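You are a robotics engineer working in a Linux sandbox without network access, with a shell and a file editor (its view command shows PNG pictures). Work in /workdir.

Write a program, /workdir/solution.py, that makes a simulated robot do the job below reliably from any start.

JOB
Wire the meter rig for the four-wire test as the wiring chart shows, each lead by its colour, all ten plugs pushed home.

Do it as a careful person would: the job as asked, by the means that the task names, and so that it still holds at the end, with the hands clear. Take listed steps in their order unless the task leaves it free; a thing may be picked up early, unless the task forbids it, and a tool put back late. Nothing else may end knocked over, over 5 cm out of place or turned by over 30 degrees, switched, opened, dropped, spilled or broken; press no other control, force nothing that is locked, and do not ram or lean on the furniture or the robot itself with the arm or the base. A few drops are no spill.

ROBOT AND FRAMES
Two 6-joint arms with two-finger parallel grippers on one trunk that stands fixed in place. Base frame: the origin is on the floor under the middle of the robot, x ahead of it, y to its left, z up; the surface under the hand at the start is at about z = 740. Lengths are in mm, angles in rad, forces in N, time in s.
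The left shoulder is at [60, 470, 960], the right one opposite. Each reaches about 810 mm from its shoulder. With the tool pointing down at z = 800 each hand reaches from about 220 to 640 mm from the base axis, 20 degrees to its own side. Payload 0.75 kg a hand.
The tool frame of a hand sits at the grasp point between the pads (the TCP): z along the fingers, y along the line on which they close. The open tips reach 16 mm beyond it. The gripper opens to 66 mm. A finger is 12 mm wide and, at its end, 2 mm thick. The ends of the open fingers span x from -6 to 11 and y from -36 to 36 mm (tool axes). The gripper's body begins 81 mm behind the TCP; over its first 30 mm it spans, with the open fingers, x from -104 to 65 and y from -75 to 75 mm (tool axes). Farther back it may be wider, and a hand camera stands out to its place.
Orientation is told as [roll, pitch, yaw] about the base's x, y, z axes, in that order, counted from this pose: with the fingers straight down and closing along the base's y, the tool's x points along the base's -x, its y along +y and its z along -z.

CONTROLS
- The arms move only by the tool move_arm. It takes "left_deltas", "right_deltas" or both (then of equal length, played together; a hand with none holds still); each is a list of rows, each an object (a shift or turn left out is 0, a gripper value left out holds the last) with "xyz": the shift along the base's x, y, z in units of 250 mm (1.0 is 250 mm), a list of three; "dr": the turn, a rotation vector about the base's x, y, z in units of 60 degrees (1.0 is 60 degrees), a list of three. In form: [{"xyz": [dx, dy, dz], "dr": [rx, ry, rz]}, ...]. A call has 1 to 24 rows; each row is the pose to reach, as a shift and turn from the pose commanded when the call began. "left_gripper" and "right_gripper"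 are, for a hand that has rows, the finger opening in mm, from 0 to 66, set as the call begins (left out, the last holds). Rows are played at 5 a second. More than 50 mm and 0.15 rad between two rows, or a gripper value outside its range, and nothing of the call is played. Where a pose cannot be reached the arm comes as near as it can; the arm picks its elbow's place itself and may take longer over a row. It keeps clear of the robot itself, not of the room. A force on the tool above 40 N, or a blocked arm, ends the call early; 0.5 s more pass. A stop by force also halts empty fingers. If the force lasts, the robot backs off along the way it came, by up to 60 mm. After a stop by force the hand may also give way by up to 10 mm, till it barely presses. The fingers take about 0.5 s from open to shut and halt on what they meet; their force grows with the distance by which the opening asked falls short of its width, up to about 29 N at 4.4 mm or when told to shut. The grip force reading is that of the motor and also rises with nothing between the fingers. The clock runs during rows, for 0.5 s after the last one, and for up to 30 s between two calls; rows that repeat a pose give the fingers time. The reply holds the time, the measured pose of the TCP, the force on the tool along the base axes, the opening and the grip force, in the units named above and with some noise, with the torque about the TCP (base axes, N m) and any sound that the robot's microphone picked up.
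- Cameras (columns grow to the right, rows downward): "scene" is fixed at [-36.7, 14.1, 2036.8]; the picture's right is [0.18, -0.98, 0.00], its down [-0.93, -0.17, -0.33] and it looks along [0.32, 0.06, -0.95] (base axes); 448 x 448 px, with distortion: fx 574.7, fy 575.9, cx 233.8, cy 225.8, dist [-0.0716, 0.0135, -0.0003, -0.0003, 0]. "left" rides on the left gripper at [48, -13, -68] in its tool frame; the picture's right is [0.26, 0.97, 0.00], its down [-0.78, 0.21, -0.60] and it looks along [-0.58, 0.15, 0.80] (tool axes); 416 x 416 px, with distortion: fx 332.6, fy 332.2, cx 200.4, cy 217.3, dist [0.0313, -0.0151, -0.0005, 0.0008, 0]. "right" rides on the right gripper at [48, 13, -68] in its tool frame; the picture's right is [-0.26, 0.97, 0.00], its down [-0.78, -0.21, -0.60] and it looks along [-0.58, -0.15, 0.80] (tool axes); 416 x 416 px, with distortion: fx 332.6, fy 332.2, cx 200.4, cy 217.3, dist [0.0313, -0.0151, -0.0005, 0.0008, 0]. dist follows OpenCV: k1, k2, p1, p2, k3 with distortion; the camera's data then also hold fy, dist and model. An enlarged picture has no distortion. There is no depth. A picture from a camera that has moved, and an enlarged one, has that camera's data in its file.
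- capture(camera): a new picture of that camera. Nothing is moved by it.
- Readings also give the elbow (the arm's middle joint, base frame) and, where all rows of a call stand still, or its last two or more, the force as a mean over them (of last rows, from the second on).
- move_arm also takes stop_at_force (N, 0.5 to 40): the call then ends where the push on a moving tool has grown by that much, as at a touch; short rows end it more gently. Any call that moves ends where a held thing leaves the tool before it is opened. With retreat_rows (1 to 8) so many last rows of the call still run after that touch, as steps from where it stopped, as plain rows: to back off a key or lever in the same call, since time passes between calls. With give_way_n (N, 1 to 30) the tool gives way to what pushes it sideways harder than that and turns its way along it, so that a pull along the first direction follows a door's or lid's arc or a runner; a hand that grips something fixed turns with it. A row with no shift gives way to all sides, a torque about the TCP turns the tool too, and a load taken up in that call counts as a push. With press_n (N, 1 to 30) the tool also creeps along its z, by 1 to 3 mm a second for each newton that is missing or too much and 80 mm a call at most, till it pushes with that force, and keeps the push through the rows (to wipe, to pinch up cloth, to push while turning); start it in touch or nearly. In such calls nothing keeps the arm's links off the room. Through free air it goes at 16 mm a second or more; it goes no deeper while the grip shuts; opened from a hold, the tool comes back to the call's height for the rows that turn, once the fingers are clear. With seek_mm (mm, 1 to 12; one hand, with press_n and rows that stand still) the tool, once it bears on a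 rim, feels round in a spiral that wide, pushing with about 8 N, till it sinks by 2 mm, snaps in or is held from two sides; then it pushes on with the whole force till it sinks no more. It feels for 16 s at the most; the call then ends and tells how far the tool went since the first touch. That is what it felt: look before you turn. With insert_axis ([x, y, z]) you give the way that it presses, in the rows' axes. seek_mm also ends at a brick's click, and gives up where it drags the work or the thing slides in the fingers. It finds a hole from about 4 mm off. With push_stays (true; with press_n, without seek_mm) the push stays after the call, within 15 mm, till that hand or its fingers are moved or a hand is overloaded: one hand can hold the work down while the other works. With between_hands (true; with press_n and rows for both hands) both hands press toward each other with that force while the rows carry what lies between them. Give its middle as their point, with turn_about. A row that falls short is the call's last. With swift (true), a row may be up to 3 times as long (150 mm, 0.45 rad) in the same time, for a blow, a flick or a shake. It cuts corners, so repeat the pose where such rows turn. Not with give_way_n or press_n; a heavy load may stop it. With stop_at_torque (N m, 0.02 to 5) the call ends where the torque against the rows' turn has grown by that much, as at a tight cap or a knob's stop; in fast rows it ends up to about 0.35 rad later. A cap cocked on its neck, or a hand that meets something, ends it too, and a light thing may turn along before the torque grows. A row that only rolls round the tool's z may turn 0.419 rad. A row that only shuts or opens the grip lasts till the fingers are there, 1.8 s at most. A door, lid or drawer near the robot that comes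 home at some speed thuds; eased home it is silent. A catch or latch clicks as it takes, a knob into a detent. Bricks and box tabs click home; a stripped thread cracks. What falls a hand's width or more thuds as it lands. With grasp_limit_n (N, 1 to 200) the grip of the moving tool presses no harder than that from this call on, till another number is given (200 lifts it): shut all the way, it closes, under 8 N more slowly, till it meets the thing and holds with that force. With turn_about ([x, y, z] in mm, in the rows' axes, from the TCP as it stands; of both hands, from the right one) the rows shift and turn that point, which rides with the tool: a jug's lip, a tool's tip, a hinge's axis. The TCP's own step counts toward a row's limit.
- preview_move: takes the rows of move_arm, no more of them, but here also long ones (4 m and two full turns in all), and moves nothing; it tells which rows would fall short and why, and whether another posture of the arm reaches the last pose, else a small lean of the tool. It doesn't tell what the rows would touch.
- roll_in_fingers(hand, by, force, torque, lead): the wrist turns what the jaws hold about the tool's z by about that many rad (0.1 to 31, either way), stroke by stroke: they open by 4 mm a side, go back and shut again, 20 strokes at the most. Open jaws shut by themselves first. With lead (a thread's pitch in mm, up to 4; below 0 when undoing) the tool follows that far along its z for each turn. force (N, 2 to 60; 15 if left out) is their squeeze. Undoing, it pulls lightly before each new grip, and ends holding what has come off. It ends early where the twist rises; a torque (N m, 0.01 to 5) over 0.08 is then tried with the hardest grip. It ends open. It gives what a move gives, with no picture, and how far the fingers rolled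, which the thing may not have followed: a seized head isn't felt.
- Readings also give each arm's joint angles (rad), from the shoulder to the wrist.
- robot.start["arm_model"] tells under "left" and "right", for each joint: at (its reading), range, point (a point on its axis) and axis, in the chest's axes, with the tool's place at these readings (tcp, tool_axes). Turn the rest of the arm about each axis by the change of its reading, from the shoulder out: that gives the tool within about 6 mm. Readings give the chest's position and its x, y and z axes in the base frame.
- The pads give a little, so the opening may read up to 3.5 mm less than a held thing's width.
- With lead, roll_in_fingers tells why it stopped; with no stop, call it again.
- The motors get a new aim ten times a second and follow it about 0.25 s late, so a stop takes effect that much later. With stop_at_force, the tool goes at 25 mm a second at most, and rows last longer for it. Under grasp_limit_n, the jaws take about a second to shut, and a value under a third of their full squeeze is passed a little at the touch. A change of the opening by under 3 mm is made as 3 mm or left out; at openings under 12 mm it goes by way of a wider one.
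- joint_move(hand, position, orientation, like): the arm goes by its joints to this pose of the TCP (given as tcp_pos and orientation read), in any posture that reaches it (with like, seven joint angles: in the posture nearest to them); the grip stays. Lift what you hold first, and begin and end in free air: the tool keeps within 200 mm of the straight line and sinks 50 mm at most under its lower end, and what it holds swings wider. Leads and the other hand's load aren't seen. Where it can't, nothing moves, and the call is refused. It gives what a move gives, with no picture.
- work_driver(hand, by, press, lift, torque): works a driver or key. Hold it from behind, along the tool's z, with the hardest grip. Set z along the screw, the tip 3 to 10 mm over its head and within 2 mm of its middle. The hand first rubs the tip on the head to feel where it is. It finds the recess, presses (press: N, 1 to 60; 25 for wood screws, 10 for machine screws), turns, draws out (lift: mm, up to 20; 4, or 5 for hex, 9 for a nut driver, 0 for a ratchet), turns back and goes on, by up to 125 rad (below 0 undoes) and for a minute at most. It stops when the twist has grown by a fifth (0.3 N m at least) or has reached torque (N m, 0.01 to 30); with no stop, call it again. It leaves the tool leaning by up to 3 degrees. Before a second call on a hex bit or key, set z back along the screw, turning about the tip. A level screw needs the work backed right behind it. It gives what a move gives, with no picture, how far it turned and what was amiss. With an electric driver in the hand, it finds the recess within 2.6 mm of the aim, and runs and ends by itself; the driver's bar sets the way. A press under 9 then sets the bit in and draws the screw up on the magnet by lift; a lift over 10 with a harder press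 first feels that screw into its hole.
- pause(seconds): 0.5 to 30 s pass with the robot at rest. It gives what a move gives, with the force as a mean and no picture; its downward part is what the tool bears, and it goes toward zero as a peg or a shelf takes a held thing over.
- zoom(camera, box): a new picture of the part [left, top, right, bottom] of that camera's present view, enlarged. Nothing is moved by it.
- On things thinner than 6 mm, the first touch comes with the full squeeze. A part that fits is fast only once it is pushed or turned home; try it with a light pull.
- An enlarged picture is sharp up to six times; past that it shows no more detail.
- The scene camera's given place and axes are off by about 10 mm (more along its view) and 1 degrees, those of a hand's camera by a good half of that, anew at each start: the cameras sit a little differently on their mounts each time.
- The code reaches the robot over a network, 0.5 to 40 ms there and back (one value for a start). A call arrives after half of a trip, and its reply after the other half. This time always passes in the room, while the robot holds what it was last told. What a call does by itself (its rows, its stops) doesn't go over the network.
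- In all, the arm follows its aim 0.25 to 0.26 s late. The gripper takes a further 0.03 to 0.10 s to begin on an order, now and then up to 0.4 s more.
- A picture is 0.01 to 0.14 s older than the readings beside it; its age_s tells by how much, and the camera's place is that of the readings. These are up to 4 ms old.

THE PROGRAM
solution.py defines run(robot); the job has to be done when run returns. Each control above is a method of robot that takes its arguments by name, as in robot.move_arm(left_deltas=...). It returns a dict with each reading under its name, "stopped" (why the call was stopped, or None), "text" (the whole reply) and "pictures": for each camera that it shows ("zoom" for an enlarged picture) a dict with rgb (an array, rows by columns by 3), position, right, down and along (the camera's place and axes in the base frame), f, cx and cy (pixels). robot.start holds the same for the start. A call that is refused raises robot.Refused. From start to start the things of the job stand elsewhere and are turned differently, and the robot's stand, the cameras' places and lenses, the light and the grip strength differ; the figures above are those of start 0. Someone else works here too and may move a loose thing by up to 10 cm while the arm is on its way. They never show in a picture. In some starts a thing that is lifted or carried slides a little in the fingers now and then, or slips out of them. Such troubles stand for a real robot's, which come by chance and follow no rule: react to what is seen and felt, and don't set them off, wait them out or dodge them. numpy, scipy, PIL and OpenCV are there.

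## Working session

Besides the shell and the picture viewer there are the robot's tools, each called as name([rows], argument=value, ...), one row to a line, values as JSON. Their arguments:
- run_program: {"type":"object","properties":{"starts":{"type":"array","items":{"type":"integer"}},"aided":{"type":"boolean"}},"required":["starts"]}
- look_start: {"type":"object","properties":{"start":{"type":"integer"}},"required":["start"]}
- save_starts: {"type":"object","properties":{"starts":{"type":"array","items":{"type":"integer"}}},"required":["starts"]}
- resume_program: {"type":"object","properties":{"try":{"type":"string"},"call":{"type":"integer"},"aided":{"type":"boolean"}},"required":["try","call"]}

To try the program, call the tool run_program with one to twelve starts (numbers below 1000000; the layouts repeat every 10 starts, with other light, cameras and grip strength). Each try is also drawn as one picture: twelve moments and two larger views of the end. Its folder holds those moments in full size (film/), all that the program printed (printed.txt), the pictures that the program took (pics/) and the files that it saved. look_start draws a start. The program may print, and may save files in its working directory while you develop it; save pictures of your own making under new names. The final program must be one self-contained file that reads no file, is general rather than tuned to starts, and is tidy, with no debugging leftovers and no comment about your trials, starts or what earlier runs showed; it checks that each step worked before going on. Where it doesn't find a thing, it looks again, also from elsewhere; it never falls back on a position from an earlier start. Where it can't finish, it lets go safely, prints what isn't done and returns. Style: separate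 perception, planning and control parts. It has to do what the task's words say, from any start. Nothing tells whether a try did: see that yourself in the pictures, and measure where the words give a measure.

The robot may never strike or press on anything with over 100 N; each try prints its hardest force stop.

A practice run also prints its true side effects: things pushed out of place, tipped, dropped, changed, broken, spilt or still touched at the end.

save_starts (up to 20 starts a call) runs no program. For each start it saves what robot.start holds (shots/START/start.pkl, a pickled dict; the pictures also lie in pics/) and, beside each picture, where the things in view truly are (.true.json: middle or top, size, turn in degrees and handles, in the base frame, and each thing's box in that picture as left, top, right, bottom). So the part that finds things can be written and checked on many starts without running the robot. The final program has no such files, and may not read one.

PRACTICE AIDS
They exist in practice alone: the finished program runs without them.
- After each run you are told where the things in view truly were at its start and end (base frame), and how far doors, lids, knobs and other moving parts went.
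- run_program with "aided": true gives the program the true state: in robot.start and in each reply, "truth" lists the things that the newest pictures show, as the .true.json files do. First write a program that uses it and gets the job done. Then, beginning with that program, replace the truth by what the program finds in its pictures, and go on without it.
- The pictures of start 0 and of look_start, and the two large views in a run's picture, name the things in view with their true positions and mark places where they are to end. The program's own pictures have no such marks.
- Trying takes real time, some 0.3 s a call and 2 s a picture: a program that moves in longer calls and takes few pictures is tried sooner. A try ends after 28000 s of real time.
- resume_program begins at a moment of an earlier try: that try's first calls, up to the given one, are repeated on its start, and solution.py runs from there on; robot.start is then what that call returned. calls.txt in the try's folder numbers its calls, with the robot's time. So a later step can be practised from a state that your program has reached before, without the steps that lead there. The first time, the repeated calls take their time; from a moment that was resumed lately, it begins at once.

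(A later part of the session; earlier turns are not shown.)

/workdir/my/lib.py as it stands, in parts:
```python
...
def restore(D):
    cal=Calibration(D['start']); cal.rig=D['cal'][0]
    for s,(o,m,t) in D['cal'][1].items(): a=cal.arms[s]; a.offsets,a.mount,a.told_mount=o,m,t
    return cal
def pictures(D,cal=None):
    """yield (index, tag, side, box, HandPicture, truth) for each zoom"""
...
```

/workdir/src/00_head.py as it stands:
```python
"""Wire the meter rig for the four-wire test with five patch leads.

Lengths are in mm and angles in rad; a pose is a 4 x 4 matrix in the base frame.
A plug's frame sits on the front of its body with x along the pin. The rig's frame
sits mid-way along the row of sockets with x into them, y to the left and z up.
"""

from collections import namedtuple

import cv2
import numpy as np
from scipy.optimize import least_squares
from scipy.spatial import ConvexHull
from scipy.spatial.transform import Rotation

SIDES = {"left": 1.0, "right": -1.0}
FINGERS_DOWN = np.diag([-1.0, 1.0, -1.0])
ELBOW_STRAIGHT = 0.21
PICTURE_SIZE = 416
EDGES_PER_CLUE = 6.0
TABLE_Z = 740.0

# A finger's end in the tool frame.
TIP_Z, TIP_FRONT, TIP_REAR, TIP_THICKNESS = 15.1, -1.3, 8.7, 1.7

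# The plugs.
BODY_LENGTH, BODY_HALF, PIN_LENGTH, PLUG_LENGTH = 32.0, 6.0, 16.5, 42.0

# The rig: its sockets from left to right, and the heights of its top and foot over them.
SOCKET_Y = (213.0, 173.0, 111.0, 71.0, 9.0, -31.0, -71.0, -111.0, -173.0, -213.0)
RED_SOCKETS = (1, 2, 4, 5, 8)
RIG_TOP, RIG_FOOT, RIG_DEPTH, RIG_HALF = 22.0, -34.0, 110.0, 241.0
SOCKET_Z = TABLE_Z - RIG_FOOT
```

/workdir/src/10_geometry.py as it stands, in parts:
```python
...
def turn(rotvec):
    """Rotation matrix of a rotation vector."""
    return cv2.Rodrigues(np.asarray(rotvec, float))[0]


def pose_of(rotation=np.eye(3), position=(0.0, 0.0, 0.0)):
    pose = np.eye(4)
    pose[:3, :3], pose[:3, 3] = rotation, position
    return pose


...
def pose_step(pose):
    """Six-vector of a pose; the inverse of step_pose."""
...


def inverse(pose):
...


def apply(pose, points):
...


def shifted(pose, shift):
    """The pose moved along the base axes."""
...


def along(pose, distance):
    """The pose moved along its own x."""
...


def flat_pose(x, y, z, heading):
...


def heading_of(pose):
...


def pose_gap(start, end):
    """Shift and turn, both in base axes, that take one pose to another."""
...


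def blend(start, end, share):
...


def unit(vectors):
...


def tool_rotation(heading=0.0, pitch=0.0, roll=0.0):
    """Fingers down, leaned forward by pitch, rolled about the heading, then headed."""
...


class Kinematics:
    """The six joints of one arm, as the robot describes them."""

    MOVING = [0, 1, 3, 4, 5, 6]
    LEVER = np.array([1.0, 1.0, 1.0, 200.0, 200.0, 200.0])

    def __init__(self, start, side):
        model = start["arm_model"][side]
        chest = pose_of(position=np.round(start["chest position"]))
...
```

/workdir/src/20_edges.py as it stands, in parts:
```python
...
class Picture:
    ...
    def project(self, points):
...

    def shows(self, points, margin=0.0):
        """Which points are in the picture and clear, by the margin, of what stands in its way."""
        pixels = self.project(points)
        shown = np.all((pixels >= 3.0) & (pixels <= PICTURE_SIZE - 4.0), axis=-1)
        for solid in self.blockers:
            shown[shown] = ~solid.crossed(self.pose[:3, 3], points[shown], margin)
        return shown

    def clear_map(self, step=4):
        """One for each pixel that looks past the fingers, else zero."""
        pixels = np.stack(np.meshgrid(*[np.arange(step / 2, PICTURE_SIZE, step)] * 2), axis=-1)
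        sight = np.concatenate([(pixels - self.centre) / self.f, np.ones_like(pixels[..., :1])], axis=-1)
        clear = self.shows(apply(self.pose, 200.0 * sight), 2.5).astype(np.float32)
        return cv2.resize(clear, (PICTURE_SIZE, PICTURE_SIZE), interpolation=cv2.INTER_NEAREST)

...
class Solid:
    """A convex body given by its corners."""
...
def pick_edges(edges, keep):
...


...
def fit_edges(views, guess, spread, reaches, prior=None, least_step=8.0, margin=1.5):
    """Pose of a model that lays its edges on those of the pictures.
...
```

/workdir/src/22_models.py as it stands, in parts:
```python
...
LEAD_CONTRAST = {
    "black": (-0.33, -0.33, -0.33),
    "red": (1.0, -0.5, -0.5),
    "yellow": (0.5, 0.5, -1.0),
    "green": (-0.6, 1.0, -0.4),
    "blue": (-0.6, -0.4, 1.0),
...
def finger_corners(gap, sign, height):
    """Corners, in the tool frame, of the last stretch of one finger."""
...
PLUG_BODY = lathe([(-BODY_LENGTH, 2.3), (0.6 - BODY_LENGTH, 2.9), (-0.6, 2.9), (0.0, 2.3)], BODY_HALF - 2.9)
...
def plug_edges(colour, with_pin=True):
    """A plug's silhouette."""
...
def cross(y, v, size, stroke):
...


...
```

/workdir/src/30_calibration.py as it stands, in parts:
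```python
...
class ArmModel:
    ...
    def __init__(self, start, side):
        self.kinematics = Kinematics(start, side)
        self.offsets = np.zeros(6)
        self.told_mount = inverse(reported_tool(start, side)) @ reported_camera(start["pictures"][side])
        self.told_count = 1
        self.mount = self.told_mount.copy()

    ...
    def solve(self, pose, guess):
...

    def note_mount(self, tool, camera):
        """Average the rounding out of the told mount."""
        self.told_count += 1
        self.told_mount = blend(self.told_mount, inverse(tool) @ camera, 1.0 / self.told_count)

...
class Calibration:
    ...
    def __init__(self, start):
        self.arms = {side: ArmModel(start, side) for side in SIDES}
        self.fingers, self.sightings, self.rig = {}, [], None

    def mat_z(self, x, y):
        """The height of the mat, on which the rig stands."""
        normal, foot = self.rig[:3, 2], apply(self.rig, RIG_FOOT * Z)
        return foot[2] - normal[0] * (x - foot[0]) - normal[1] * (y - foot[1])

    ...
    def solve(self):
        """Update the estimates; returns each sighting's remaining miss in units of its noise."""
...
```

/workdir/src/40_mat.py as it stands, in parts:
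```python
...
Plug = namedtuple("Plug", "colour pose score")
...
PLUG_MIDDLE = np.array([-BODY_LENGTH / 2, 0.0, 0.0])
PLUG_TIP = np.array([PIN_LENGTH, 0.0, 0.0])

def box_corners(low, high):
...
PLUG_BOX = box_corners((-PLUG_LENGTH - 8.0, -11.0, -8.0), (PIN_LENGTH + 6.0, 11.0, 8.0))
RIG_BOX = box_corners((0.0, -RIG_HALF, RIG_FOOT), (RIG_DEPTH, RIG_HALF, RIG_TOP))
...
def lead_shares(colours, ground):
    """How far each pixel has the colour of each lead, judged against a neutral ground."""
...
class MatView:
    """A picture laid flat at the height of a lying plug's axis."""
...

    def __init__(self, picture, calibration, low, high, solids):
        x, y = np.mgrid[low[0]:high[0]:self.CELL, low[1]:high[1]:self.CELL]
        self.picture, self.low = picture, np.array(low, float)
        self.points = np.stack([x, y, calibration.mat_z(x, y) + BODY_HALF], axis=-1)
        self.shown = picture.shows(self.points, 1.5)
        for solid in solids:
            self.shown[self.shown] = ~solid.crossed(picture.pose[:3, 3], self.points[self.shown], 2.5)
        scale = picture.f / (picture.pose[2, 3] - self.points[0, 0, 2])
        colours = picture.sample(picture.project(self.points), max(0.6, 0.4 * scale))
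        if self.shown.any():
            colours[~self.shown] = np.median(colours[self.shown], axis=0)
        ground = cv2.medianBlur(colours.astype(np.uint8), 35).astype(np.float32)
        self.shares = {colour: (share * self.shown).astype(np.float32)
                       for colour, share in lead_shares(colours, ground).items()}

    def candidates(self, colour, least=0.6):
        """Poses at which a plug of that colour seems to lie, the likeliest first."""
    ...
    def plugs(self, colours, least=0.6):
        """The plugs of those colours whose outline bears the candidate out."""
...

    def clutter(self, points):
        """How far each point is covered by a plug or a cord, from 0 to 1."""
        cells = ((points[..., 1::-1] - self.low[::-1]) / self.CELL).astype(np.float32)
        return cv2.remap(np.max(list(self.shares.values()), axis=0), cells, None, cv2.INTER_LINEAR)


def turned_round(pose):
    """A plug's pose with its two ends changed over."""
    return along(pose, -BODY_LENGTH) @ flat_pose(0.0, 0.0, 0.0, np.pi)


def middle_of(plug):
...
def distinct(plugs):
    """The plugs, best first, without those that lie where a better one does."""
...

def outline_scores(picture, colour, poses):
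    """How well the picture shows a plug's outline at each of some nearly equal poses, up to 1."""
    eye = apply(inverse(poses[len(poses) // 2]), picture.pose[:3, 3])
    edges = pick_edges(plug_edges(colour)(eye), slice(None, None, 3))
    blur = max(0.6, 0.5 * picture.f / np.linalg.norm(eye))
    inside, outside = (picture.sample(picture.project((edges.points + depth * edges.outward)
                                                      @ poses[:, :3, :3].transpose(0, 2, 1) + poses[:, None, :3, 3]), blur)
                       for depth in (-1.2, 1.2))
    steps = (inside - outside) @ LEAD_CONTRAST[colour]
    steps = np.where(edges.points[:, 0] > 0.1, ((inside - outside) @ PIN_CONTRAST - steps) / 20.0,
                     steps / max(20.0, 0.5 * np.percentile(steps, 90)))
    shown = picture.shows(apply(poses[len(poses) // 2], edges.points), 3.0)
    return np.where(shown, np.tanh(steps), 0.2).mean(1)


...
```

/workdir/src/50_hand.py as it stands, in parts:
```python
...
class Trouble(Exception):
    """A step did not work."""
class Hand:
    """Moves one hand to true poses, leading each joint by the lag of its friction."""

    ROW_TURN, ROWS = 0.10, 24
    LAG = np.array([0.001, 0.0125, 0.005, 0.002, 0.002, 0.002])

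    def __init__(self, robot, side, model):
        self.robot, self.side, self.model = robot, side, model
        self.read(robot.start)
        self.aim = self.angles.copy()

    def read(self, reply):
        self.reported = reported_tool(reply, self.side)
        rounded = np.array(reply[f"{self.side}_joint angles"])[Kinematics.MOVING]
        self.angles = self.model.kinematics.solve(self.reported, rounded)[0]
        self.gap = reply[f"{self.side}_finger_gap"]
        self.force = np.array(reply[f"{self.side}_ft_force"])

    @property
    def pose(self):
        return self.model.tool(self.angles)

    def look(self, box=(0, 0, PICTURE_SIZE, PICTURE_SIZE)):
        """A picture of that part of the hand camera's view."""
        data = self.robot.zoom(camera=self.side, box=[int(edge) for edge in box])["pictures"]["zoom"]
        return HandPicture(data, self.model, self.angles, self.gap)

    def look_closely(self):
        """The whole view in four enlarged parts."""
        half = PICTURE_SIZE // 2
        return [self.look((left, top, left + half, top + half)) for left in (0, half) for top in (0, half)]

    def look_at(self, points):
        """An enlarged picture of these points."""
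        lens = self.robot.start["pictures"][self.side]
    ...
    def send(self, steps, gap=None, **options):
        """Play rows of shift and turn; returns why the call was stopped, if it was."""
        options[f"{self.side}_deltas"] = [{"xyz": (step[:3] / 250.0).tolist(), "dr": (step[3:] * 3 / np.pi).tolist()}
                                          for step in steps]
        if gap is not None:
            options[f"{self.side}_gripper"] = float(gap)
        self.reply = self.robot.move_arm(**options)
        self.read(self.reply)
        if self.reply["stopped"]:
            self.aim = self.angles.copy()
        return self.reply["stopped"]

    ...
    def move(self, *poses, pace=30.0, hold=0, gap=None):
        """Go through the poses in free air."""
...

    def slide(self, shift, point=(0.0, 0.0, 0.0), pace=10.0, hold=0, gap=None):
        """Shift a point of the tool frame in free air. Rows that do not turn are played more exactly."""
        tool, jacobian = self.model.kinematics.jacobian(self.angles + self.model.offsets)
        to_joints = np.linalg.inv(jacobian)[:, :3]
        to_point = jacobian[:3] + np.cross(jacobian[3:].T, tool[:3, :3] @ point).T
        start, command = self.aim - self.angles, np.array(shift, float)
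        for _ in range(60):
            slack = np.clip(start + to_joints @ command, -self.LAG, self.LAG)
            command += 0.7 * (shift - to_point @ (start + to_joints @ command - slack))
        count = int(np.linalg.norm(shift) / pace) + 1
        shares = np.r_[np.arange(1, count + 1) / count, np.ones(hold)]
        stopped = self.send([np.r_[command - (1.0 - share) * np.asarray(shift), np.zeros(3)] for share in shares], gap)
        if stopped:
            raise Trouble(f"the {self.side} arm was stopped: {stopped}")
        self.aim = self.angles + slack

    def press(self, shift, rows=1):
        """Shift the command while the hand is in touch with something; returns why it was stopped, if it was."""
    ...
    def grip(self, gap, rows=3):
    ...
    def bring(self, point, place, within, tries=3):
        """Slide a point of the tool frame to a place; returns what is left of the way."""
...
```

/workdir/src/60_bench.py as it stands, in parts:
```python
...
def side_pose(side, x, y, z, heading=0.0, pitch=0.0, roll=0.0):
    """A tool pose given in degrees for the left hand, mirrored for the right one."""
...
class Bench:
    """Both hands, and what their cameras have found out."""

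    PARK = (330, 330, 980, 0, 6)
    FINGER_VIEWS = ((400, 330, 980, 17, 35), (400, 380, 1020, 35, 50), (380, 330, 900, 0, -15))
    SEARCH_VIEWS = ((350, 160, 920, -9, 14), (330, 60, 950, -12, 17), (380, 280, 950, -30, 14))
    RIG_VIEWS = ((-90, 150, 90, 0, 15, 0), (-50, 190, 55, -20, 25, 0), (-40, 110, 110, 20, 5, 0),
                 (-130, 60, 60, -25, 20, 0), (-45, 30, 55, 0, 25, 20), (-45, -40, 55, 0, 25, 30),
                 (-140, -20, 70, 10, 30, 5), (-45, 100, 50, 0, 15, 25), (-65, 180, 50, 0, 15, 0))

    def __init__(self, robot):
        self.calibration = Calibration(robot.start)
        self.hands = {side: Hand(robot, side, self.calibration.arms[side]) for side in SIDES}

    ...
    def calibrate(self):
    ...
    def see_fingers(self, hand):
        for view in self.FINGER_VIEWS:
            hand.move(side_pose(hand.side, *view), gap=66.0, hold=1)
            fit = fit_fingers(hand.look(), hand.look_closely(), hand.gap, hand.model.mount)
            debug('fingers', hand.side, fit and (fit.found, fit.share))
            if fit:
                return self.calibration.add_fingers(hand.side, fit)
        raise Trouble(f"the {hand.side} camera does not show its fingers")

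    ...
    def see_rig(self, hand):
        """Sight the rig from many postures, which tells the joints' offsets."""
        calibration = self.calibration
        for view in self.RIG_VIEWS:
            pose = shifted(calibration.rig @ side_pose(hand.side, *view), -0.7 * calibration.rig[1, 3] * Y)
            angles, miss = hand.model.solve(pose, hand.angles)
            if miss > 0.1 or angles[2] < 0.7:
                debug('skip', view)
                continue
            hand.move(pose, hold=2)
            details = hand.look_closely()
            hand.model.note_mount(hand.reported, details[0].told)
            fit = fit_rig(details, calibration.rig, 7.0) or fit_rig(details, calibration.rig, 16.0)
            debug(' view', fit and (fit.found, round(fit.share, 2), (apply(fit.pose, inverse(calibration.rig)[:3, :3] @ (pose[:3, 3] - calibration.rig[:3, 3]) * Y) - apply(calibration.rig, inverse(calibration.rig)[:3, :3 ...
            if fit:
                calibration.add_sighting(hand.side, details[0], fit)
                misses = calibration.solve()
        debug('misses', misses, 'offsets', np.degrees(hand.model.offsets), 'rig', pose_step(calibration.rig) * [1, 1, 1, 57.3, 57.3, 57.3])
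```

```bash
cd /workdir && python3 - <<'E'
p='src/40_mat.py'; s=open(p).read()
a=s.index('    def __init__(self, picture, calibration, low'); b=s.index('        self.shown = picture.shows')
s=s[:a]+'''    def __init__(self, picture, calibration, solids, low=WORK_LOW, high=WORK_HIGH):
        corners = picture.on_level(box_corners((0, 0, 0), (PICTURE_SIZE, PICTURE_SIZE, 0))[:, :2], TABLE_Z)
        low = np.maximum(low, corners.min(0)[:2])
        high = np.maximum(np.minimum(high, corners.max(0)[:2]), low + 10.0)
        x, y = np.mgrid[low[0]:high[0]:self.CELL, low[1]:high[1]:self.CELL]
        self.picture = picture
        self.points = np.stack([x, y, calibration.mat_z(x, y) + BODY_HALF], axis=-1)
'''+s[b:]
a=s.index('    def clutter'); b=s.index('def turned_round')
s=s[:a]+'''    def clutter(self, points):
        """How far a plug or a cord lies in the line of sight to each point, from 0 to 1."""
        first = self.points[0, 0]
        cells = (self.picture.on_level(self.picture.project(points), first[2]) - first) / self.CELL
        return cv2.remap(self.covered, cells[..., 1::-1].astype(np.float32), None, cv2.INTER_LINEAR)


'''+s[b:]
s=s.replace('''lead_shares(colours, ground).items()}
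''','''lead_shares(colours, ground).items()}
        self.covered = np.max(list(self.shares.values()), axis=0)
''')
s=s.replace('PLUG_TIP = ','WORK_LOW, WORK_HIGH = (205.0, -420.0), (680.0, 560.0)\nPLUG_TIP = ')
s+='''

def fit_lying_plug(picture, plug):
    """The plug with its pose made exact; None if its edges do not agree."""
    fit = fit_edges([(picture, plug_edges(plug.colour))], plug.pose, (3.0, 3.0, 0.5, 0.02, 0.03, 0.1),
                    (3.0, 2.0, 1.0, 0.6, 0.4))
    debug('  lying', fit.found, round(fit.share, 2), round(plug.score, 2), pose_step(inverse(plug.pose) @ fit.pose) * DEG)
    if fit.found < 80:
        return None
    return plug._replace(pose=flat_pose(*fit.pose[:3, 3], heading_of(fit.pose)))


def squared(held):
    """A plug's pose in the tool frame once the fingers have centred it and laid its faces flat."""
    axis = unit(held[:3, 0] * (1.0, 0.0, 1.0))
    across = Y * np.sign(held[1, 1])
    return pose_of(np.transpose([axis, across, np.cross(axis, across)]), held[:3, 3] * (1.0, 0.0, 1.0))


def fit_held_plug(picture, colour, held):
    """A held plug's pose in the tool frame, allowing for a slip; None if it is not seen there."""
    held, best = squared(held), None
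    for slip, tilt in sorted(product((0, -5, 5, -10, 10), (0.0, -0.25, 0.25)), key=lambda s: abs(s[0]) + 24 * abs(s[1])):
        guess = held @ pose_of(turn(tilt * Y), PLUG_MIDDLE + slip * X) @ pose_of(position=-PLUG_MIDDLE)
        fit = fit_edges([(picture, plug_edges(colour))], picture.tool @ guess, (3.0, 0.4, 3.0, 0.04, 0.15, 0.02),
                        (4.0, 2.0, 1.0, 0.6, 0.4), margin=0.8)
        if best is None or fit.found * fit.share > best.found * best.share:
            best = fit
        if best.share >= 0.8 and best.found >= 80:
            break
    debug('  held', best.found, round(best.share, 2), pose_step(inverse(picture.tool @ held) @ best.pose) * DEG)
    return inverse(picture.tool) @ best.pose if best.share >= 0.5 and best.found >= 40 else None


def fit_seated_plug(picture, colour, seat):
    """The plug that sticks in a socket, given its pose when home; None if there is none."""
    poses = np.array([along(seat, -out) @ pose_of(turn(roll * X))
                      for out in np.arange(0.0, 16.0) for roll in (-0.5, 0.0, 0.5)])
    scores = outline_scores(picture, colour, poses, with_pin=False)
    fit = fit_edges([(picture, plug_edges(colour, with_pin=False))], poses[np.argmax(scores)],
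                    (2.0, 0.7, 0.4, 0.3, 0.02, 0.02), (2.0, 1.2, 0.7, 0.5))
    debug('  seated', colour, fit.found, round(fit.share, 2), round(scores.max(), 2), pose_step(inverse(seat) @ fit.pose) * DEG)
    return Plug(colour, fit.pose, fit.share) if fit.found >= 50 and fit.share >= 0.45 else None
'''
s=s.replace('def outline_scores(picture, colour, poses):','def outline_scores(picture, colour, poses, with_pin=True):').replace('pick_edges(plug_edges(colour)(eye)','pick_edges(plug_edges(colour, with_pin)(eye)')
open(p,'w').write(s)
p='src/20_edges.py'; s=open(p).read()
s=s.replace('''    def shows(self, points''','''    def sight(self, pixels):
        """The directions in which these pixels look."""
        local = np.concatenate([(pixels - self.centre) / self.f, np.ones_like(pixels[..., :1])], axis=-1)
        return local @ self.pose[:3, :3].T

    def on_level(self, pixels, z):
        """The points at a height that these pixels show; far away for those that look over it."""
        sight = self.sight(pixels)
        return self.pose[:3, 3] + sight * (z - self.pose[2, 3]) / np.minimum(sight[..., 2:], -0.05)

    def shows(self, points''')
s=s.replace('''        sight = np.concatenate([(pixels - self.centre) / self.f, np.ones_like(pixels[..., :1])], axis=-1)
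        clear = self.shows(apply(self.pose, 200.0 * sight), 2.5)''','''        clear = self.shows(self.pose[:3, 3] + 200.0 * self.sight(pixels), 2.5)''')
open(p,'w').write(s)
p='src/00_head.py'; s=open(p).read()
s=s.replace("from collections import namedtuple\n","from collections import Counter, namedtuple\nfrom itertools import product\n")
s=s.replace("TABLE_Z = 740.0\n","TABLE_Z = 740.0\nSTAND_EDGE, STAND_TOP = 190.0, 835.0\n")
s=s.replace("0.3\n","0.3\n").replace("# The plugs.","FINGERTIP = np.array([(TIP_FRONT + TIP_REAR) / 2, 0.0, TIP_Z])\nWIDE_GAP, PICK_GAP = 66.0, 22.0\n\n# The plugs.").replace("1.7\n\nFINGERTIP","1.7\nFINGERTIP")
open(p,'w').write(s)
p='src/10_geometry.py'; s=open(p).read()
s=s.replace('''class Kinematics:''','''def tool_heading(tool):
    return np.arctan2(-tool[0, 1], tool[1, 1])


class Kinematics:''')
s=s.replace('''    LEVER = ''','''    EASY = np.array([0.5, 0.2, 1.4, 0.0, 1.4, 0.5])
    STIFFNESS = 1000.0 * np.array([95.0, 330.0, 340.0, 90.0, 150.0, 50.0])
    LEVER = ''')
open(p,'w').write(s)
p='src/30_calibration.py'; s=open(p).read()
s=s.replace('''    def note_mount''','''    def bend(self, pose):
        """The elbow's angle with the tool at that pose, which is small at a long reach; zero beyond reach."""
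        if abs(tool_heading(pose)) > WIDEST_HEADING:
            return 0.0
        angles, miss = self.solve(pose, self.kinematics.EASY + np.eye(6)[5] * self.sign * tool_heading(pose))
        return angles[2] if miss < 0.1 else 0.0

    def note_mount''')
s=s.replace("        self.kinematics = Kinematics(start, side)\n","        self.kinematics, self.sign = Kinematics(start, side), SIDES[side]\n")
open(p,'w').write(s)
p='src/00_head.py'; s=open(p).read()
s=s.replace("ELBOW_STRAIGHT = 0.21\n","ELBOW_STRAIGHT = 0.21\nWIDEST_HEADING = 1.95\n")
open(p,'w').write(s)
p='src/50_hand.py'; s=open(p).read()
s=s.replace('''        self.force = np.array(reply[f"{self.side}_ft_force"])
''','''        self.heard = str(reply.get("heard") or "")
        debug_set(self, reply)
''')
s=s.replace('''        self.reply = self.robot.move_arm(**options)
        self.read(self.reply)
        if self.reply["stopped"]:
            self.aim = self.angles.copy()
        return self.reply["stopped"]''','''        reply = self.robot.move_arm(**options)
        self.read(reply)
        if reply["stopped"]:
            self.aim = self.angles.copy()
        return reply["stopped"]''')
s=s.replace('''    def look_closely(self):
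        """The whole view in four enlarged parts."""
        half = PICTURE_SIZE // 2
        return [self.look((left, top, left + half, top + half)) for left in (0, half) for top in (0, half)]
''','''    @property
    def holds_plug(self):
        return 7.5 <= self.gap <= 12.6

    def look_closely(self, size=PICTURE_SIZE // 2):
        """The whole view in four enlarged parts."""
        return [self.look((left, top, left + size, top + size))
                for left, top in product((0, PICTURE_SIZE - size), repeat=2)]
''')
s=s.replace('''    def slide(self''','''    def travel(self, pose, gap=None):
        """Go to a far pose, turning the wrist the way that stays within its range."""
        first, last = tool_heading(self.pose), tool_heading(pose)
        middle = pose_of(tool_rotation((first + last) / 2, 0.2), blend(self.pose, pose, 0.5)[:3, 3])
        self.move(*[middle] * (abs(last - first) > 2.0), pose, pace=40.0, hold=1, gap=gap)

    def compliance(self, point):
        """How far a point of the tool frame gives under a force, in mm per N along the base axes."""
        tool, jacobian = self.model.kinematics.jacobian(self.angles + self.model.offsets)
        to_point = jacobian[:3] + np.cross(jacobian[3:].T, tool[:3, :3] @ point).T
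        return to_point / Kinematics.STIFFNESS @ to_point.T

    def slide(self''')
s=s.replace("ROW_TURN, ROWS = 0.10, 24","ROW_TURN, ROWS = 0.11, 24")
open(p,'w').write(s)
E
cat > src/45_plan.py <<'E'
# ======================================================================
# Planning
# ======================================================================

Grasp = namedtuple("Grasp", "pitch roll pinch backwards")
Step = namedtuple("Step", "plug socket side receiver")
PLAIN_GRASP = Grasp(np.radians(15.0), 0.0, -19.0, False)


def tool_on_plug(grasp):
    """The tool's pose in the frame of the plug, with the fingertips clear of the mat."""
    rotation = tool_rotation(np.pi * grasp.backwards, grasp.pitch, grasp.roll)
    dip = 5.0 * abs(np.sin(grasp.pitch)) + (PICK_GAP / 2 + TIP_THICKNESS) * abs(np.sin(grasp.roll))
    return pose_of(rotation, (grasp.pinch, 0.0, max(-1.0, 2.5 + dip - BODY_HALF)) - rotation @ FINGERTIP)


def hand_points(gap):
    """Points on the fingers and on the gripper's body, in the tool frame."""
    fingers = [finger_corners(gap, sign, height)[4:] for sign in (1, -1) for height in np.arange(0.0, 96.0, 4.0)]
    middles = [(corners[:2] + corners[2:]) / 2 for corners in fingers]
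    body = np.array(list(product(np.linspace(-104, 65, 7), np.linspace(-75, 75, 7), (-81.0,))))
    return np.vstack(fingers + middles + [body, box_corners((35, -30, -90), (75, 30, -55))])


def box_distance(points, low, high):
    beyond = np.maximum(np.subtract(low, points), np.subtract(points, high))
    return np.linalg.norm(np.maximum(beyond, 0.0), axis=-1) + np.minimum(beyond.max(-1), 0.0)


class Planner:
    """Chooses what to do next and how, from the wiring and the plugs that are in sockets."""

    HOVER = 70.0
    EASY_BEND, LEAST_BEND = 1.1, 0.7

    def __init__(self, calibration, wiring, seated):
        self.calibration, self.wiring, self.seated = calibration, wiring, seated
        self.setbacks, self.last_colour = Counter(), None

    def bend(self, side, tool):
        return self.calibration.arms[side].bend(tool)

    def clearance(self, tool, gap, but=None):
        """The distance from the hand to the stand, the rig, its lugs and the plugs in it."""
        points = apply(tool, hand_points(gap))
        boxes = [(RIG_BOX.min(0), RIG_BOX.max(0)),
                 ((42.0, -RIG_HALF - 22.0, RIG_FOOT), (68.0, RIG_HALF + 22.0, RIG_FOOT + 5.0))]
        boxes += [((-PLUG_LENGTH, SOCKET_Y[socket] - 7.5, -7.5), (0.0, SOCKET_Y[socket] + 7.5, 7.5))
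                  for socket in self.seated if socket != but]
        on_rig = apply(inverse(self.calibration.rig), points)
        return min(box_distance(points, (-999, -999, 0), (STAND_EDGE, 999, STAND_TOP)).min(),
                   *(box_distance(on_rig, *box).min() for box in boxes))

    def lies_before(self, plug, socket, depth=58.0, width=40.0):
        """Whether a loose plug lies so near a socket that a plug in it would be in the way."""
        ahead, aside, _ = apply(inverse(self.calibration.socket(socket)), middle_of(plug))
        return ahead > -depth and abs(aside) < width

    def grasp(self, side, plug, view=None):
        """The best way for that hand to take a loose plug, and its cost; None if there is none."""
        pinches = np.array([-19.0, -16.0, -22.0, -13.0, -25.0])
        costs = 0.15 * np.abs(pinches - np.roll(pinches, -self.setbacks[plug.colour])[0])
        if view:
            swept = np.array(list(product(np.arange(-6, 7, 1.5), (-13, -11, -9, 9, 11, 13), (4.0,))))
            costs += 25.0 * view.clutter(apply(plug.pose, swept + np.outer(pinches, X)[:, None])).mean(1)
        best = None
        for (pitch, pitch_cost), roll, backwards in product(((15, 0), (22, 1), (30, 3), (3, 3)), (0, -12, 12, -24, 24),
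                                                            (False, True)):
            for pinch, cost in zip(pinches, costs + pitch_cost + 0.3 * abs(roll) + 20.0 * backwards):
                if best and cost >= best[1]:
                    continue
                grasp = Grasp(np.radians(pitch), np.radians(roll), pinch, backwards)
                tool = plug.pose @ tool_on_plug(grasp)
                bend = self.bend(side, shifted(tool, self.HOVER * Z))
                if bend < self.LEAST_BEND:
                    break
                cost += 10.0 * max(0.0, self.EASY_BEND - bend)
                if (not best or cost < best[1]) and all(self.clearance(shifted(tool, up * Z), PICK_GAP) > 2.5
                                                        for up in (0.0, 15.0, 30.0)):
                    best = grasp, cost
        return best

    def seat(self, side, socket, held):
        """The plug's pose in the socket, rolled so that the arm reaches it with ease; None if it cannot."""
        for roll in (0, 10, 20, 28):
            seat = self.calibration.socket(socket) @ pose_of(turn(-SIDES[side] * np.radians(roll) * X))
            tool = seat @ inverse(held)
            if self.bend(side, tool) >= (1.3 if roll < 28 else self.EASY_BEND):
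                return seat if self.clearance(tool, BODY_HALF * 2, but=socket) > 1.0 else None
        return None

    def servers(self, socket):
        """The hands that can push a plug into a socket, the nearer one first."""
        held = inverse(tool_on_plug(PLAIN_GRASP))
        sides = sorted(SIDES, key=lambda side: -SIDES[side] * self.calibration.socket(socket)[1, 3])
        return sides[:1] + [side for side in sides[1:] if self.seat(side, socket, held) is not None]

    def step(self, plug, socket):
        """How to get a plug on its way to a socket; None if no hand can take it."""
        servers = self.servers(socket)
        options = [(found[1] + 8.0 * (side not in servers) + 2.0 * (side != servers[0]), side)
                   for side, found in ((side, self.grasp(side, plug)) for side in SIDES) if found]
        if not options:
            return None
        side = min(options)[1]
        return Step(plug, socket if side in servers else None, side, servers[0])

    def next_step(self, loose):
        """The most promising step; None if no loose plug is wanted and within reach."""
        def cost(pair):
            plug, socket = pair
            return (abs(self.calibration.socket(socket)[1, 3] - plug.pose[1, 3]) + 0.5 * abs(plug.pose[1, 3])
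                    - 500.0 * (plug.colour == self.last_colour) + 200.0 * self.setbacks[plug.colour]
                    + 800.0 * (plug.score < 0.7) + 700.0 * bool(in_the_way(plug, socket)))

        def in_the_way(plug, socket):
            return [other for other in loose if other is not plug and other.score >= 0.7 and self.lies_before(other, socket)]

        pairs = [(plug, socket) for plug in loose for socket, colour in enumerate(self.wiring)
                 if colour == plug.colour and socket not in self.seated]
        for plug, socket in sorted(pairs, key=cost):
            step = self.step(plug, socket)
            for other in in_the_way(plug, socket) if step and step.socket is not None else ():
                aside = self.step(other, self.wiring.index(other.colour))
                step = aside._replace(socket=None) if aside else step
            if step:
                return step
        return None

    def resting_place(self, step, held, tool, loose, views):
        """A free place at which this hand can lay its plug down and the receiver can take it."""
        places = np.array([flat_pose(x, y, self.calibration.mat_z(x, y) + BODY_HALF, heading)
                           for x in self.calibration.rig[0, 3] - np.arange(70.0, 170.0, 12.0) if x > 320.0
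                           for y in np.arange(-300.0, 301.0, 12.0) for heading in np.radians((0, -35, 35, -70, 70))])
        footprint = np.array(list(product(np.arange(-44.0, 13.0, 3.0), np.arange(-15.0, 16.0, 3.0), (0.0,))))
        points = footprint @ places[:, :3, :3].transpose(0, 2, 1) + places[:, None, :3, 3]
        costs = 600.0 * np.max([view.clutter(points) for view in views], axis=0).mean(1)
        costs += 0.3 * np.linalg.norm(places[:, :2, 3] - tool[:2, 3], axis=1) + 100.0 * np.abs(places[:, 1, 0])
        for other in loose:
            if other is not step.plug:
                costs += 300.0 * (np.linalg.norm(points - middle_of(other), axis=-1).min(1) < 25.0)
        for place in places[np.argsort(costs)]:
            laying = place @ inverse(held)
            if (abs(tool_heading(laying) - tool_heading(tool)) < 2.1 and self.bend(step.side, laying) >= 0.9
                    and self.bend(step.receiver, place @ tool_on_plug(PLAIN_GRASP)) >= self.EASY_BEND
                    and self.clearance(laying, PICK_GAP) > 5.0):
                return place
        return None
E
python3 - <<'E'
p='/workdir/src/60_bench.py'; s=open(p).read()
s=s.replace("    PARK = (330, 330, 980, 0, 6)\n","    LOOKOUT = (405, 330, 1060, -95, -15)\n    OTHER_VIEWS = ((400, 70, 950, -8, 0), (300, 110, 960, -8, -12), (330, 330, 980, -8, -12), (440, 310, 960, -8, -8))\n")
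s=s.replace("(350, 160, 920, -9, 14), (330, 60, 950, -12, 17)","(330, 70, 950, -12, 17), (350, 160, 920, -9, 14)")
s=s.replace('''for side in SIDES}

    def park(self, hand):
        hand.move(side_pose(hand.side, *self.PARK))
''','''for side in SIDES}
        self.seated, self.loose, self.views = {}, [], []

    def park(self, hand):
        hand.travel(side_pose(hand.side, *self.LOOKOUT), gap=WIDE_GAP)
''').replace("gap=66.0","gap=WIDE_GAP")
s=s.replace("""            debug(' view', fit and (fit.found, round(fit.share, 2), (apply(fit.pose, inverse(calibration.rig)[:3, :3] @ (pose[:3, 3] - calibration.rig[:3, 3]) * Y) - apply(calibration.rig, inverse(calibration.rig)[:3, :3] @ (pose[:3, 3] - calibration.rig[:3, 3]) * Y))))\n""","""            debug(' view', fit and (fit.found, round(fit.share, 2)))\n""")
s+='''
    def mat_view(self, picture, *bounds):
        solids = [Solid(apply(self.calibration.rig, RIG_BOX))]
        solids += [Solid(apply(plug.pose, PLUG_BODY.corners)) for plug in self.seated.values()]
        return MatView(picture, self.calibration, solids, *bounds)

    def survey(self, colours):
        """Find the loose plugs from both lookouts."""
        self.views = [self.mat_view(picture) for hand in self.hands.values() for picture in hand.look_closely(244)]
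        self.loose = distinct([plug for view in self.views for plug in view.plugs(colours)])

    def search(self, colours):
        """Look for more loose plugs from other places."""
        for hand in self.hands.values():
            for view in self.OTHER_VIEWS:
                hand.travel(side_pose(hand.side, *view))
                self.loose = distinct(self.loose + self.mat_view(hand.look()).plugs(colours))
            self.park(hand)

    def look_again(self, hand, plug):
        """A close look at a loose plug: the plug as it lies now and the view of it."""
        middle = middle_of(plug)
        for picture in (lambda: hand.look_at(middle + box_corners((-50, -50, 0), (50, 50, 12))), hand.look):
            view = self.mat_view(picture(), middle[:2] - 110.0, middle[:2] + 110.0)
            near = [seen for seen in view.plugs([plug.colour], 0.5)
                    if np.linalg.norm(middle_of(seen) - middle) < (70.0 if seen.score > 0.65 else 10.0)]
            for seen in sorted(near, key=lambda seen: np.linalg.norm(middle_of(seen) - middle)):
                seen = fit_lying_plug(view.picture, seen)
                if seen:
                    return seen, view
        raise Trouble(f"the {plug.colour} plug is not where it was seen")

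    def see_held(self, hand, colour, held):
        """The pose of the plug in the tool frame."""
        if not hand.holds_plug:
            raise Trouble(f"the {colour} plug is not in the fingers")
        return fit_held_plug(hand.look_at(apply(hand.pose @ held, PLUG_BOX)), colour, held)

    def see_socket(self, hand, socket, colour, seat):
        """Note the plug that the hand's camera sees in a socket; returns whether it sees one."""
        plug = fit_seated_plug(hand.look_at(apply(seat, PLUG_BOX * 1.2)), colour, seat)
        if plug:
            self.seated[socket] = plug
        return plug is not None

    def shortfall(self, socket):
        """How far the plug in a socket stands out beyond home."""
        return -apply(inverse(self.calibration.socket(socket)), self.seated[socket].pose[:3, 3])[0]
'''
open(p,'w').write(s)
E
cat > src/70_work.py <<'E'
# ======================================================================
# Control: handling the plugs
# ======================================================================


class Wirer:
    """Takes the plugs to their sockets, one checked step at a time."""

    LIFT, LANE = 58.0, 85.0
    HOME_WITHIN = 2.2
    MOST_STEPS = 60

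    def __init__(self, bench, wiring):
        self.bench, self.wiring, self.calibration = bench, wiring, bench.calibration
        self.planner = Planner(bench.calibration, wiring, bench.seated)

    def approach(self, hand, plug):
        """Hover over a loose plug until it is seen where it is expected; returns it and the grasp."""
        found = self.planner.grasp(hand.side, plug)
        for _ in range(3):
            if not found:
                break
            hand.travel(shifted(plug.pose @ tool_on_plug(found[0]), Planner.HOVER * Z), gap=WIDE_GAP)
            expected, (plug, view) = plug, self.bench.look_again(hand, plug)
            found = self.planner.grasp(hand.side, plug, view)
            if found and np.all(np.abs(pose_gap(expected.pose, plug.pose)) < 12.0 * np.r_[1, 1, 1, 0.03, 0.03, 0.03]):
                return plug, found[0]
        raise Trouble(f"the {hand.side} hand cannot take the {plug.colour} plug")

    def close_on(self, hand, plug, grasp):
        """Lower the open fingers round a plug and shut them; returns its pose in the tool frame."""
        tool = plug.pose @ tool_on_plug(grasp)
        place = apply(tool, FINGERTIP)
        hand.move(shifted(tool, 40.0 * Z), gap=PICK_GAP, hold=1)
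        hand.move(shifted(tool, 22.0 * Z))
        for up in (12.0, 4.0, 0.0):
            hand.slide(place + up * Z - apply(hand.pose, FINGERTIP), FINGERTIP)
        way = hand.bring(FINGERTIP, place, 1.3, tries=2)
        debug('  down', way, hand.force)
        if np.linalg.norm(way) > 3.5:
            raise Trouble(f"the fingers do not get down round the {plug.colour} plug")
        hand.grip(0.0, rows=4)
        debug('  gap', hand.gap)
        if not hand.holds_plug:
            raise Trouble(f"the fingers shut to {hand.gap:.1f} mm instead of on the {plug.colour} plug")
        return squared(inverse(hand.pose) @ plug.pose)

    def lift(self, hand, plug):
        """Raise a plug that has just been gripped, first drawing it from under any that are home."""
        if any(self.planner.lies_before(plug, socket, 85.0, 35.0) for socket in self.bench.seated):
            hand.slide(7.0 * Z)
            hand.slide(-45.0 * self.calibration.rig[:3, 0])
            hand.slide((self.LIFT - 7.0) * Z, hold=1)
        else:
            hand.slide(self.LIFT * Z, hold=1)

    def carry(self, hand, held, goal):
        """Take the plug to a pose by way of the lane before the rig, high enough to clear all plugs."""
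        rig, route = self.calibration.rig, []
        for pose in (hand.pose @ held, goal):
            ahead, _, up = apply(inverse(rig), pose[:3, 3])
            route.append(shifted(pose, rig[:3, :3] @ (min(0.0, -self.LANE - ahead), 0.0, RIG_FOOT + BODY_HALF + self.LIFT - up)))
        above = shifted(goal, (route[1][2, 3] - goal[2, 3]) * Z)
        hand.move(*(pose @ inverse(held) for pose in (*route, above, goal)), pace=22.0, hold=1)

    def withdraw(self, hand, distance=55.0):
        """Open the fingers a little and draw them back along themselves."""
        hand.grip(PICK_GAP)
        hand.aim = hand.angles.copy()
        hand.slide(-15.0 * hand.pose[:3, 2], pace=8.0)
        hand.move(shifted(hand.pose, (distance - 15.0) * Z), hold=1)

    def lay_down(self, hand, held, place):
        self.carry(hand, held, shifted(place, 22.0 * Z))
        middle = apply(held, PLUG_MIDDLE)
        for up in (10.0, 2.0):
            hand.slide(apply(place, PLUG_MIDDLE) + up * Z - apply(hand.pose, middle), middle)
        self.withdraw(hand, Planner.HOVER)

    def push(self, hand, socket, held):
        """Push the held plug in, leaning against the arm's give so that it goes straight; returns its depth."""
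        into, axes = inverse(self.calibration.socket(socket)), self.calibration.rig[:3, :3]
        middle = apply(held, PLUG_MIDDLE)
        give = axes.T @ hand.compliance(middle) @ axes[:, 0]
        first = apply(into @ hand.pose, middle)
        command, trim, lead = np.zeros(3), np.zeros(3), 0.0
        for _ in range(40):
            place = apply(into @ hand.pose, middle)
            depth, lead = place[0] - PLUG_MIDDLE[0], max(0.0, command[0] - place[0] + first[0])
            debug(f'   push {depth:.1f} lead {lead:.1f} N {lead / give[0]:.1f}', place[1:], hand.force, hand.heard)
            if "snap" in hand.heard or depth > 3.0 or lead / give[0] > (30.0 if depth > -13.0 else 8.0):
                break
            trim[1:] -= 0.6 * place[1:]
            wanted = np.r_[command[0] + 2.0, give[1:] / give[0] * (lead + 1.0)] + trim
            if hand.press(axes @ (wanted - command)):
                debug('   STOP', hand.reply['stopped'], hand.heard, apply(into @ hand.pose, middle) - PLUG_MIDDLE, hand.force)
                return depth
            command = wanted
        debug('  pushed', f'{depth:.1f} N {lead / give[0]:.1f}', hand.force, np.linalg.norm(hand.force).round(1), hand.heard, 'bend', hand.angles[2].round(2))
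        hand.press(-axes @ (give / give[0] * lead), rows=2)
        return depth

    def insert(self, hand, colour, held, socket, seat):
        """Line the pin up with the socket and push the plug in; returns whether it went in."""
        hand.move(along(seat, -36.0) @ inverse(held))
        tip = apply(held, PLUG_TIP)
        for out in (13.0, 7.0, 2.0):
            hand.slide(apply(seat, -out * X) - apply(hand.pose, tip), tip)
        debug('  tip', apply(inverse(seat) @ hand.pose, tip))
        if self.push(hand, socket, held) < -9.0:
            hand.aim = hand.angles.copy()
            hand.slide(apply(seat, -28.0 * X) - apply(hand.pose, tip), tip, pace=6.0)
            return False
        self.bench.seated[socket] = Plug(colour, seat, 0.0)
        self.withdraw(hand)
        self.bench.see_socket(hand, socket, colour, seat)
        return True

    def take_step(self, step):
        hand, colour = self.bench.hands[step.side], step.plug.colour
        plug, grasp = self.approach(hand, step.plug)
        debug('  grasp', np.degrees(grasp[:2]), grasp[2:], pose_step(plug.pose) * DEG)
        held = self.close_on(hand, plug, grasp)
        self.lift(hand, plug)
        for attempt in range(4):
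            seen = self.bench.see_held(hand, colour, held)
            held = held if seen is None else seen
            seat = None if seen is None or step.socket is None else self.planner.seat(hand.side, step.socket, held)
            if seat is None:
                break
            if attempt == 0:
                self.carry(hand, held, along(seat, -46.0))
            elif self.insert(hand, colour, held, step.socket, seat):
                return
        place = self.planner.resting_place(step, held, hand.pose, self.bench.loose, self.bench.views)
        if place is None:
            raise Trouble(f"there is no place to lay the {colour} plug down")
        debug('  lay', pose_step(place) * DEG)
        self.lay_down(hand, held, place)
        if step.socket is not None:
            raise Trouble(f"the {colour} plug did not go into its socket")

    def let_go(self, hand):
        """Put down whatever is held, from as low as is safe, and raise the hand."""
        self.withdraw(hand, Planner.HOVER)

    def wanted_colours(self):
        return {colour for socket, colour in enumerate(self.wiring) if socket not in self.bench.seated}

    def wire(self):
        for _ in range(self.MOST_STEPS):
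            colours = self.wanted_colours()
            if not colours:
                return
            debug_tag('survey')
            self.bench.survey(colours)
            step = self.planner.next_step(self.bench.loose)
            if step is None:
                self.bench.search(colours)
                step = self.planner.next_step(self.bench.loose)
            debug('loose', *(f'{p.colour[:3]}({middle_of(p)[0]:.0f},{middle_of(p)[1]:.0f},{np.degrees(heading_of(p.pose)):.0f};{p.score:.2f})' for p in self.bench.loose))
            if step is None:
                return
            debug('STEP', step.plug.colour, middle_of(step.plug)[:2].round(), step[1:], 'call', debug_count())
            debug_tag('step')
            hand = self.bench.hands[step.side]
            self.planner.last_colour = step.plug.colour
            try:
                self.take_step(step)
            except Trouble as trouble:
                debug('TROUBLE', trouble)
                self.planner.setbacks[step.plug.colour] += 1
                self.let_go(hand)
            self.bench.park(hand)
E
cat > exp/spy.py <<'E'
import pickle, time
np.set_printoptions(precision=2, suppress=True, linewidth=200)
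DEG = np.array([1, 1, 1, 57.3, 57.3, 57.3])
SPY = []
class Spy:
    """records every call (dev only)"""
    def __init__(s, robot):
        s.r = robot; s.start = robot.start; s.Refused = robot.Refused; s.log = []; s.tag = ''; SPY.append(s); s.out = open('dbg.txt', 'w')
    def __getattr__(s, name):
        def call(**kw):
            out = getattr(s.r, name)(**kw)
            keep = {k: v for k, v in out.items() if k != 'text'}
            if 'pictures' in keep and keep['pictures']:
                keep['pictures'] = {c: dict(p, rgb=cv2.imencode('.jpg', p['rgb'], [cv2.IMWRITE_JPEG_QUALITY, 97, cv2.IMWRITE_JPEG_SAMPLING_FACTOR, cv2.IMWRITE_JPEG_SAMPLING_FACTOR_444])[1]) for c, p in keep['pictures'].items()}
            s.log.append((name, kw, keep, s.tag))
            return out
        return call
    def save(s, **extra):
        pickle.dump(dict(start=s.start, log=s.log, **extra), open('log.pkl', 'wb')); s.out.close()
def debug(*a):
    if SPY: print(f'[{len(SPY[0].log)}]', *a, file=SPY[0].out, flush=True)
def debug_tag(t):
    if SPY: SPY[0].tag = t
def debug_count(): return len(SPY[0].log)
def debug_set(hand, reply): hand.reply = reply; hand.force = np.array(reply[f"{hand.side}_ft_force"])
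E
cat > exp/e12.py <<'E'
def run(robot):
    robot = Spy(robot); b = Bench(robot); cal = b.calibration
    try:
        b.calibrate()
        Wirer(b, ['black', 'red', 'red', 'yellow', 'yellow', 'green', 'blue', 'black', 'green', 'blue']).wire()
        print(sorted(b.seated), [round(b.shortfall(s), 1) for s in sorted(b.seated)], 'cpu', time.process_time())
    finally:
        robot.save(cal=(cal.rig, {s: (a.offsets, a.mount, a.told_mount) for s, a in cal.arms.items()}))
E
cat >> my/lib.py <<'E'
DEG = np.array([1, 1, 1, 57.3, 57.3, 57.3])
VERBOSE=[False]
def debug(*a):
    if VERBOSE[0]: print(*a)
def debug_tag(t): pass
def debug_set(*a): pass
_load=load
def load(run,st='*'):
    D=_load(run,st)
    for l in D['log']:
        for p in (l[2].get('pictures') or {}).values():
            if p['rgb'].ndim<3: p['rgb']=cv2.imdecode(p['rgb'],1)
    return D
WIRING=['black', 'red', 'red', 'yellow', 'yellow', 'green', 'blue', 'black', 'green', 'blue']
E
cat > my/t_plan.py <<'E'
exec(open('my/lib.py').read())
for st in (1,3,14,17,6):
    D=load(13,st); cal=restore(D); rig=Solid(apply(cal.rig,RIG_BOX))
    views=[MatView(p,cal,[rig]) for i,tag,side,box,p,truth in pictures(D,cal) if tag in('outer','inner','near') and box==[0,0,416,416]]
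    loose=distinct([p for v in views for p in v.plugs(LEAD_CONTRAST)])
    pl=Planner(cal,WIRING,{}); t=time.time(); s=pl.next_step(loose); print(st,len(loose),s.plug.colour,middle_of(s.plug),s[1:],round(time.time()-t,2),[''.join(x[0] for x in pl.servers(k)) for k in range(10)])
    for p in loose:
        t=time.time(); out=[pl.grasp(sd,p) for sd in SIDES]
        if st in (3,14): print('  ',p.colour,middle_of(p)[:2].round(),[o and (np.degrees(o[0][:2]).round().tolist(),float(o[0].pinch),o[0].backwards,round(float(o[1]),1)) for o in out],round(time.time()-t,2))
    p=[p for p in loose if p.colour=='yellow'][0]; s=pl.step(p,3); t=time.time(); h=inverse(tool_on_plug(PLAIN_GRASP))
    print('  rest',s[1:],pose_step(pl.resting_place(s,h,p.pose@inverse(h),loose,views))*DEG,round(time.time()-t,2))
E
python3 my/t_plan.py; ./build.sh exp/spy.py exp/e12.py
```

```text
1 10 blue [414.07  66.22 748.02] (6, 'left', 'left') 0.04 ['l', 'l', 'l', 'l', 'l', 'l', 'l', 'r', 'r', 'r']
  rest (None, 'right', 'left') [364.4  -12.   748.03   0.     0.     0.  ] 1.16
3 10 blue [445.29   8.91 749.95] (6, 'right', 'right') 0.05 ['l', 'l', 'l', 'l', 'l', 'l', 'r', 'r', 'r', 'r']
   blue [413.  66.] [([15.0, 0.0], -19.0, False, 0.0), ([30.0, 0.0], -19.0, False, 5.7)] 0.05
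   red [ 418. -107.] [([30.0, -12.0], -19.0, False, 9.2), ([15.0, 0.0], -19.0, False, 0.0)] 0.08
   red [436. -46.] [([30.0, 0.0], -19.0, False, 4.3), ([15.0, 0.0], -19.0, False, 0.2)] 0.04
   yellow [ 411. -156.] [None, ([15.0, 0.0], -19.0, False, 0.0)] 0.11
   yellow [ 381. -212.] [None, ([15.0, 0.0], -19.0, False, 0.0)] 0.12
   blue [445.   9.] [([22.0, 0.0], -19.0, False, 3.0), ([22.0, 0.0], -19.0, False, 2.2)] 0.04
   black [478. 202.] [([15.0, 0.0], -19.0, False, 0.0), None] 0.12
   green [552. 390.] [([15.0, 0.0], -19.0, False, 0.0), None] 0.12
   black [444. 148.] [([15.0, 0.0], -19.0, False, 0.0), None] 0.11
   green [555. 325.] [([15.0, -12.0], -19.0, False, 3.6), None] 0.14
  rest (None, 'right', 'left') [365.29  12.   749.27   0.     0.     0.  ] 0.76
14 10 blue [476.5    5.66 750.31] (6, 'right', 'right') 0.08 ['l', 'l', 'l', 'l', 'l', 'l', 'rl', 'r', 'r', 'r']
   red [404. -73.] [([15.0, -12.0], -19.0, False, 7.2), ([15.0, 0.0], -19.0, False, 0.0)] 0.06
   blue [473.  70.] [([15.0, 0.0], -19.0, False, 0.0), ([22.0, 24.0], -19.0, False, 10.1)] 0.08
   red [395. -10.] [([15.0, 0.0], -19.0, False, 2.0), ([15.0, 0.0], -19.0, False, 0.0)] 0.02
   yellow [ 481. -183.] [None, ([15.0, 0.0], -19.0, False, 0.0)] 0.1
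   blue [476.   6.] [([22.0, 0.0], -19.0, False, 4.3), ([22.0, 0.0], -19.0, False, 4.3)] 0.06
   yellow [ 500. -244.] [None, ([15.0, 0.0], -19.0, False, 0.0)] 0.1
   black [392. 181.] [([15.0, 0.0], -19.0, False, 0.0), None] 0.11
   green [458. 304.] [([15.0, 0.0], -19.0, False, 0.0), None] 0.1
   black [403. 139.] [([15.0, 0.0], -19.0, False, 0.0), None] 0.1
   green [467. 241.] [([15.0, 0.0], -19.0, False, 0.0), None] 0.1
  rest (None, 'right', 'left') [368.07  24.   749.62   0.     0.     0.  ] 0.98
17 10 black [415.12 187.44 745.48] (0, 'left', 'left') 0.12 ['l', 'l', 'l', 'l', 'l', 'l', 'r', 'r', 'r', 'r']
  rest (None, 'right', 'left') [383.83  12.   746.11   0.     0.     0.  ] 1.29
6 9 blue [384.61  33.01 747.02] (6, 'left', 'right') 0.03 ['l', 'l', 'l', 'l', 'lr', 'lr', 'rl', 'r', 'r', 'r']
  rest (None, 'right', 'left') [323.02 -36.   746.85   0.     0.     0.  ] 0.65
1548 solution.py
```

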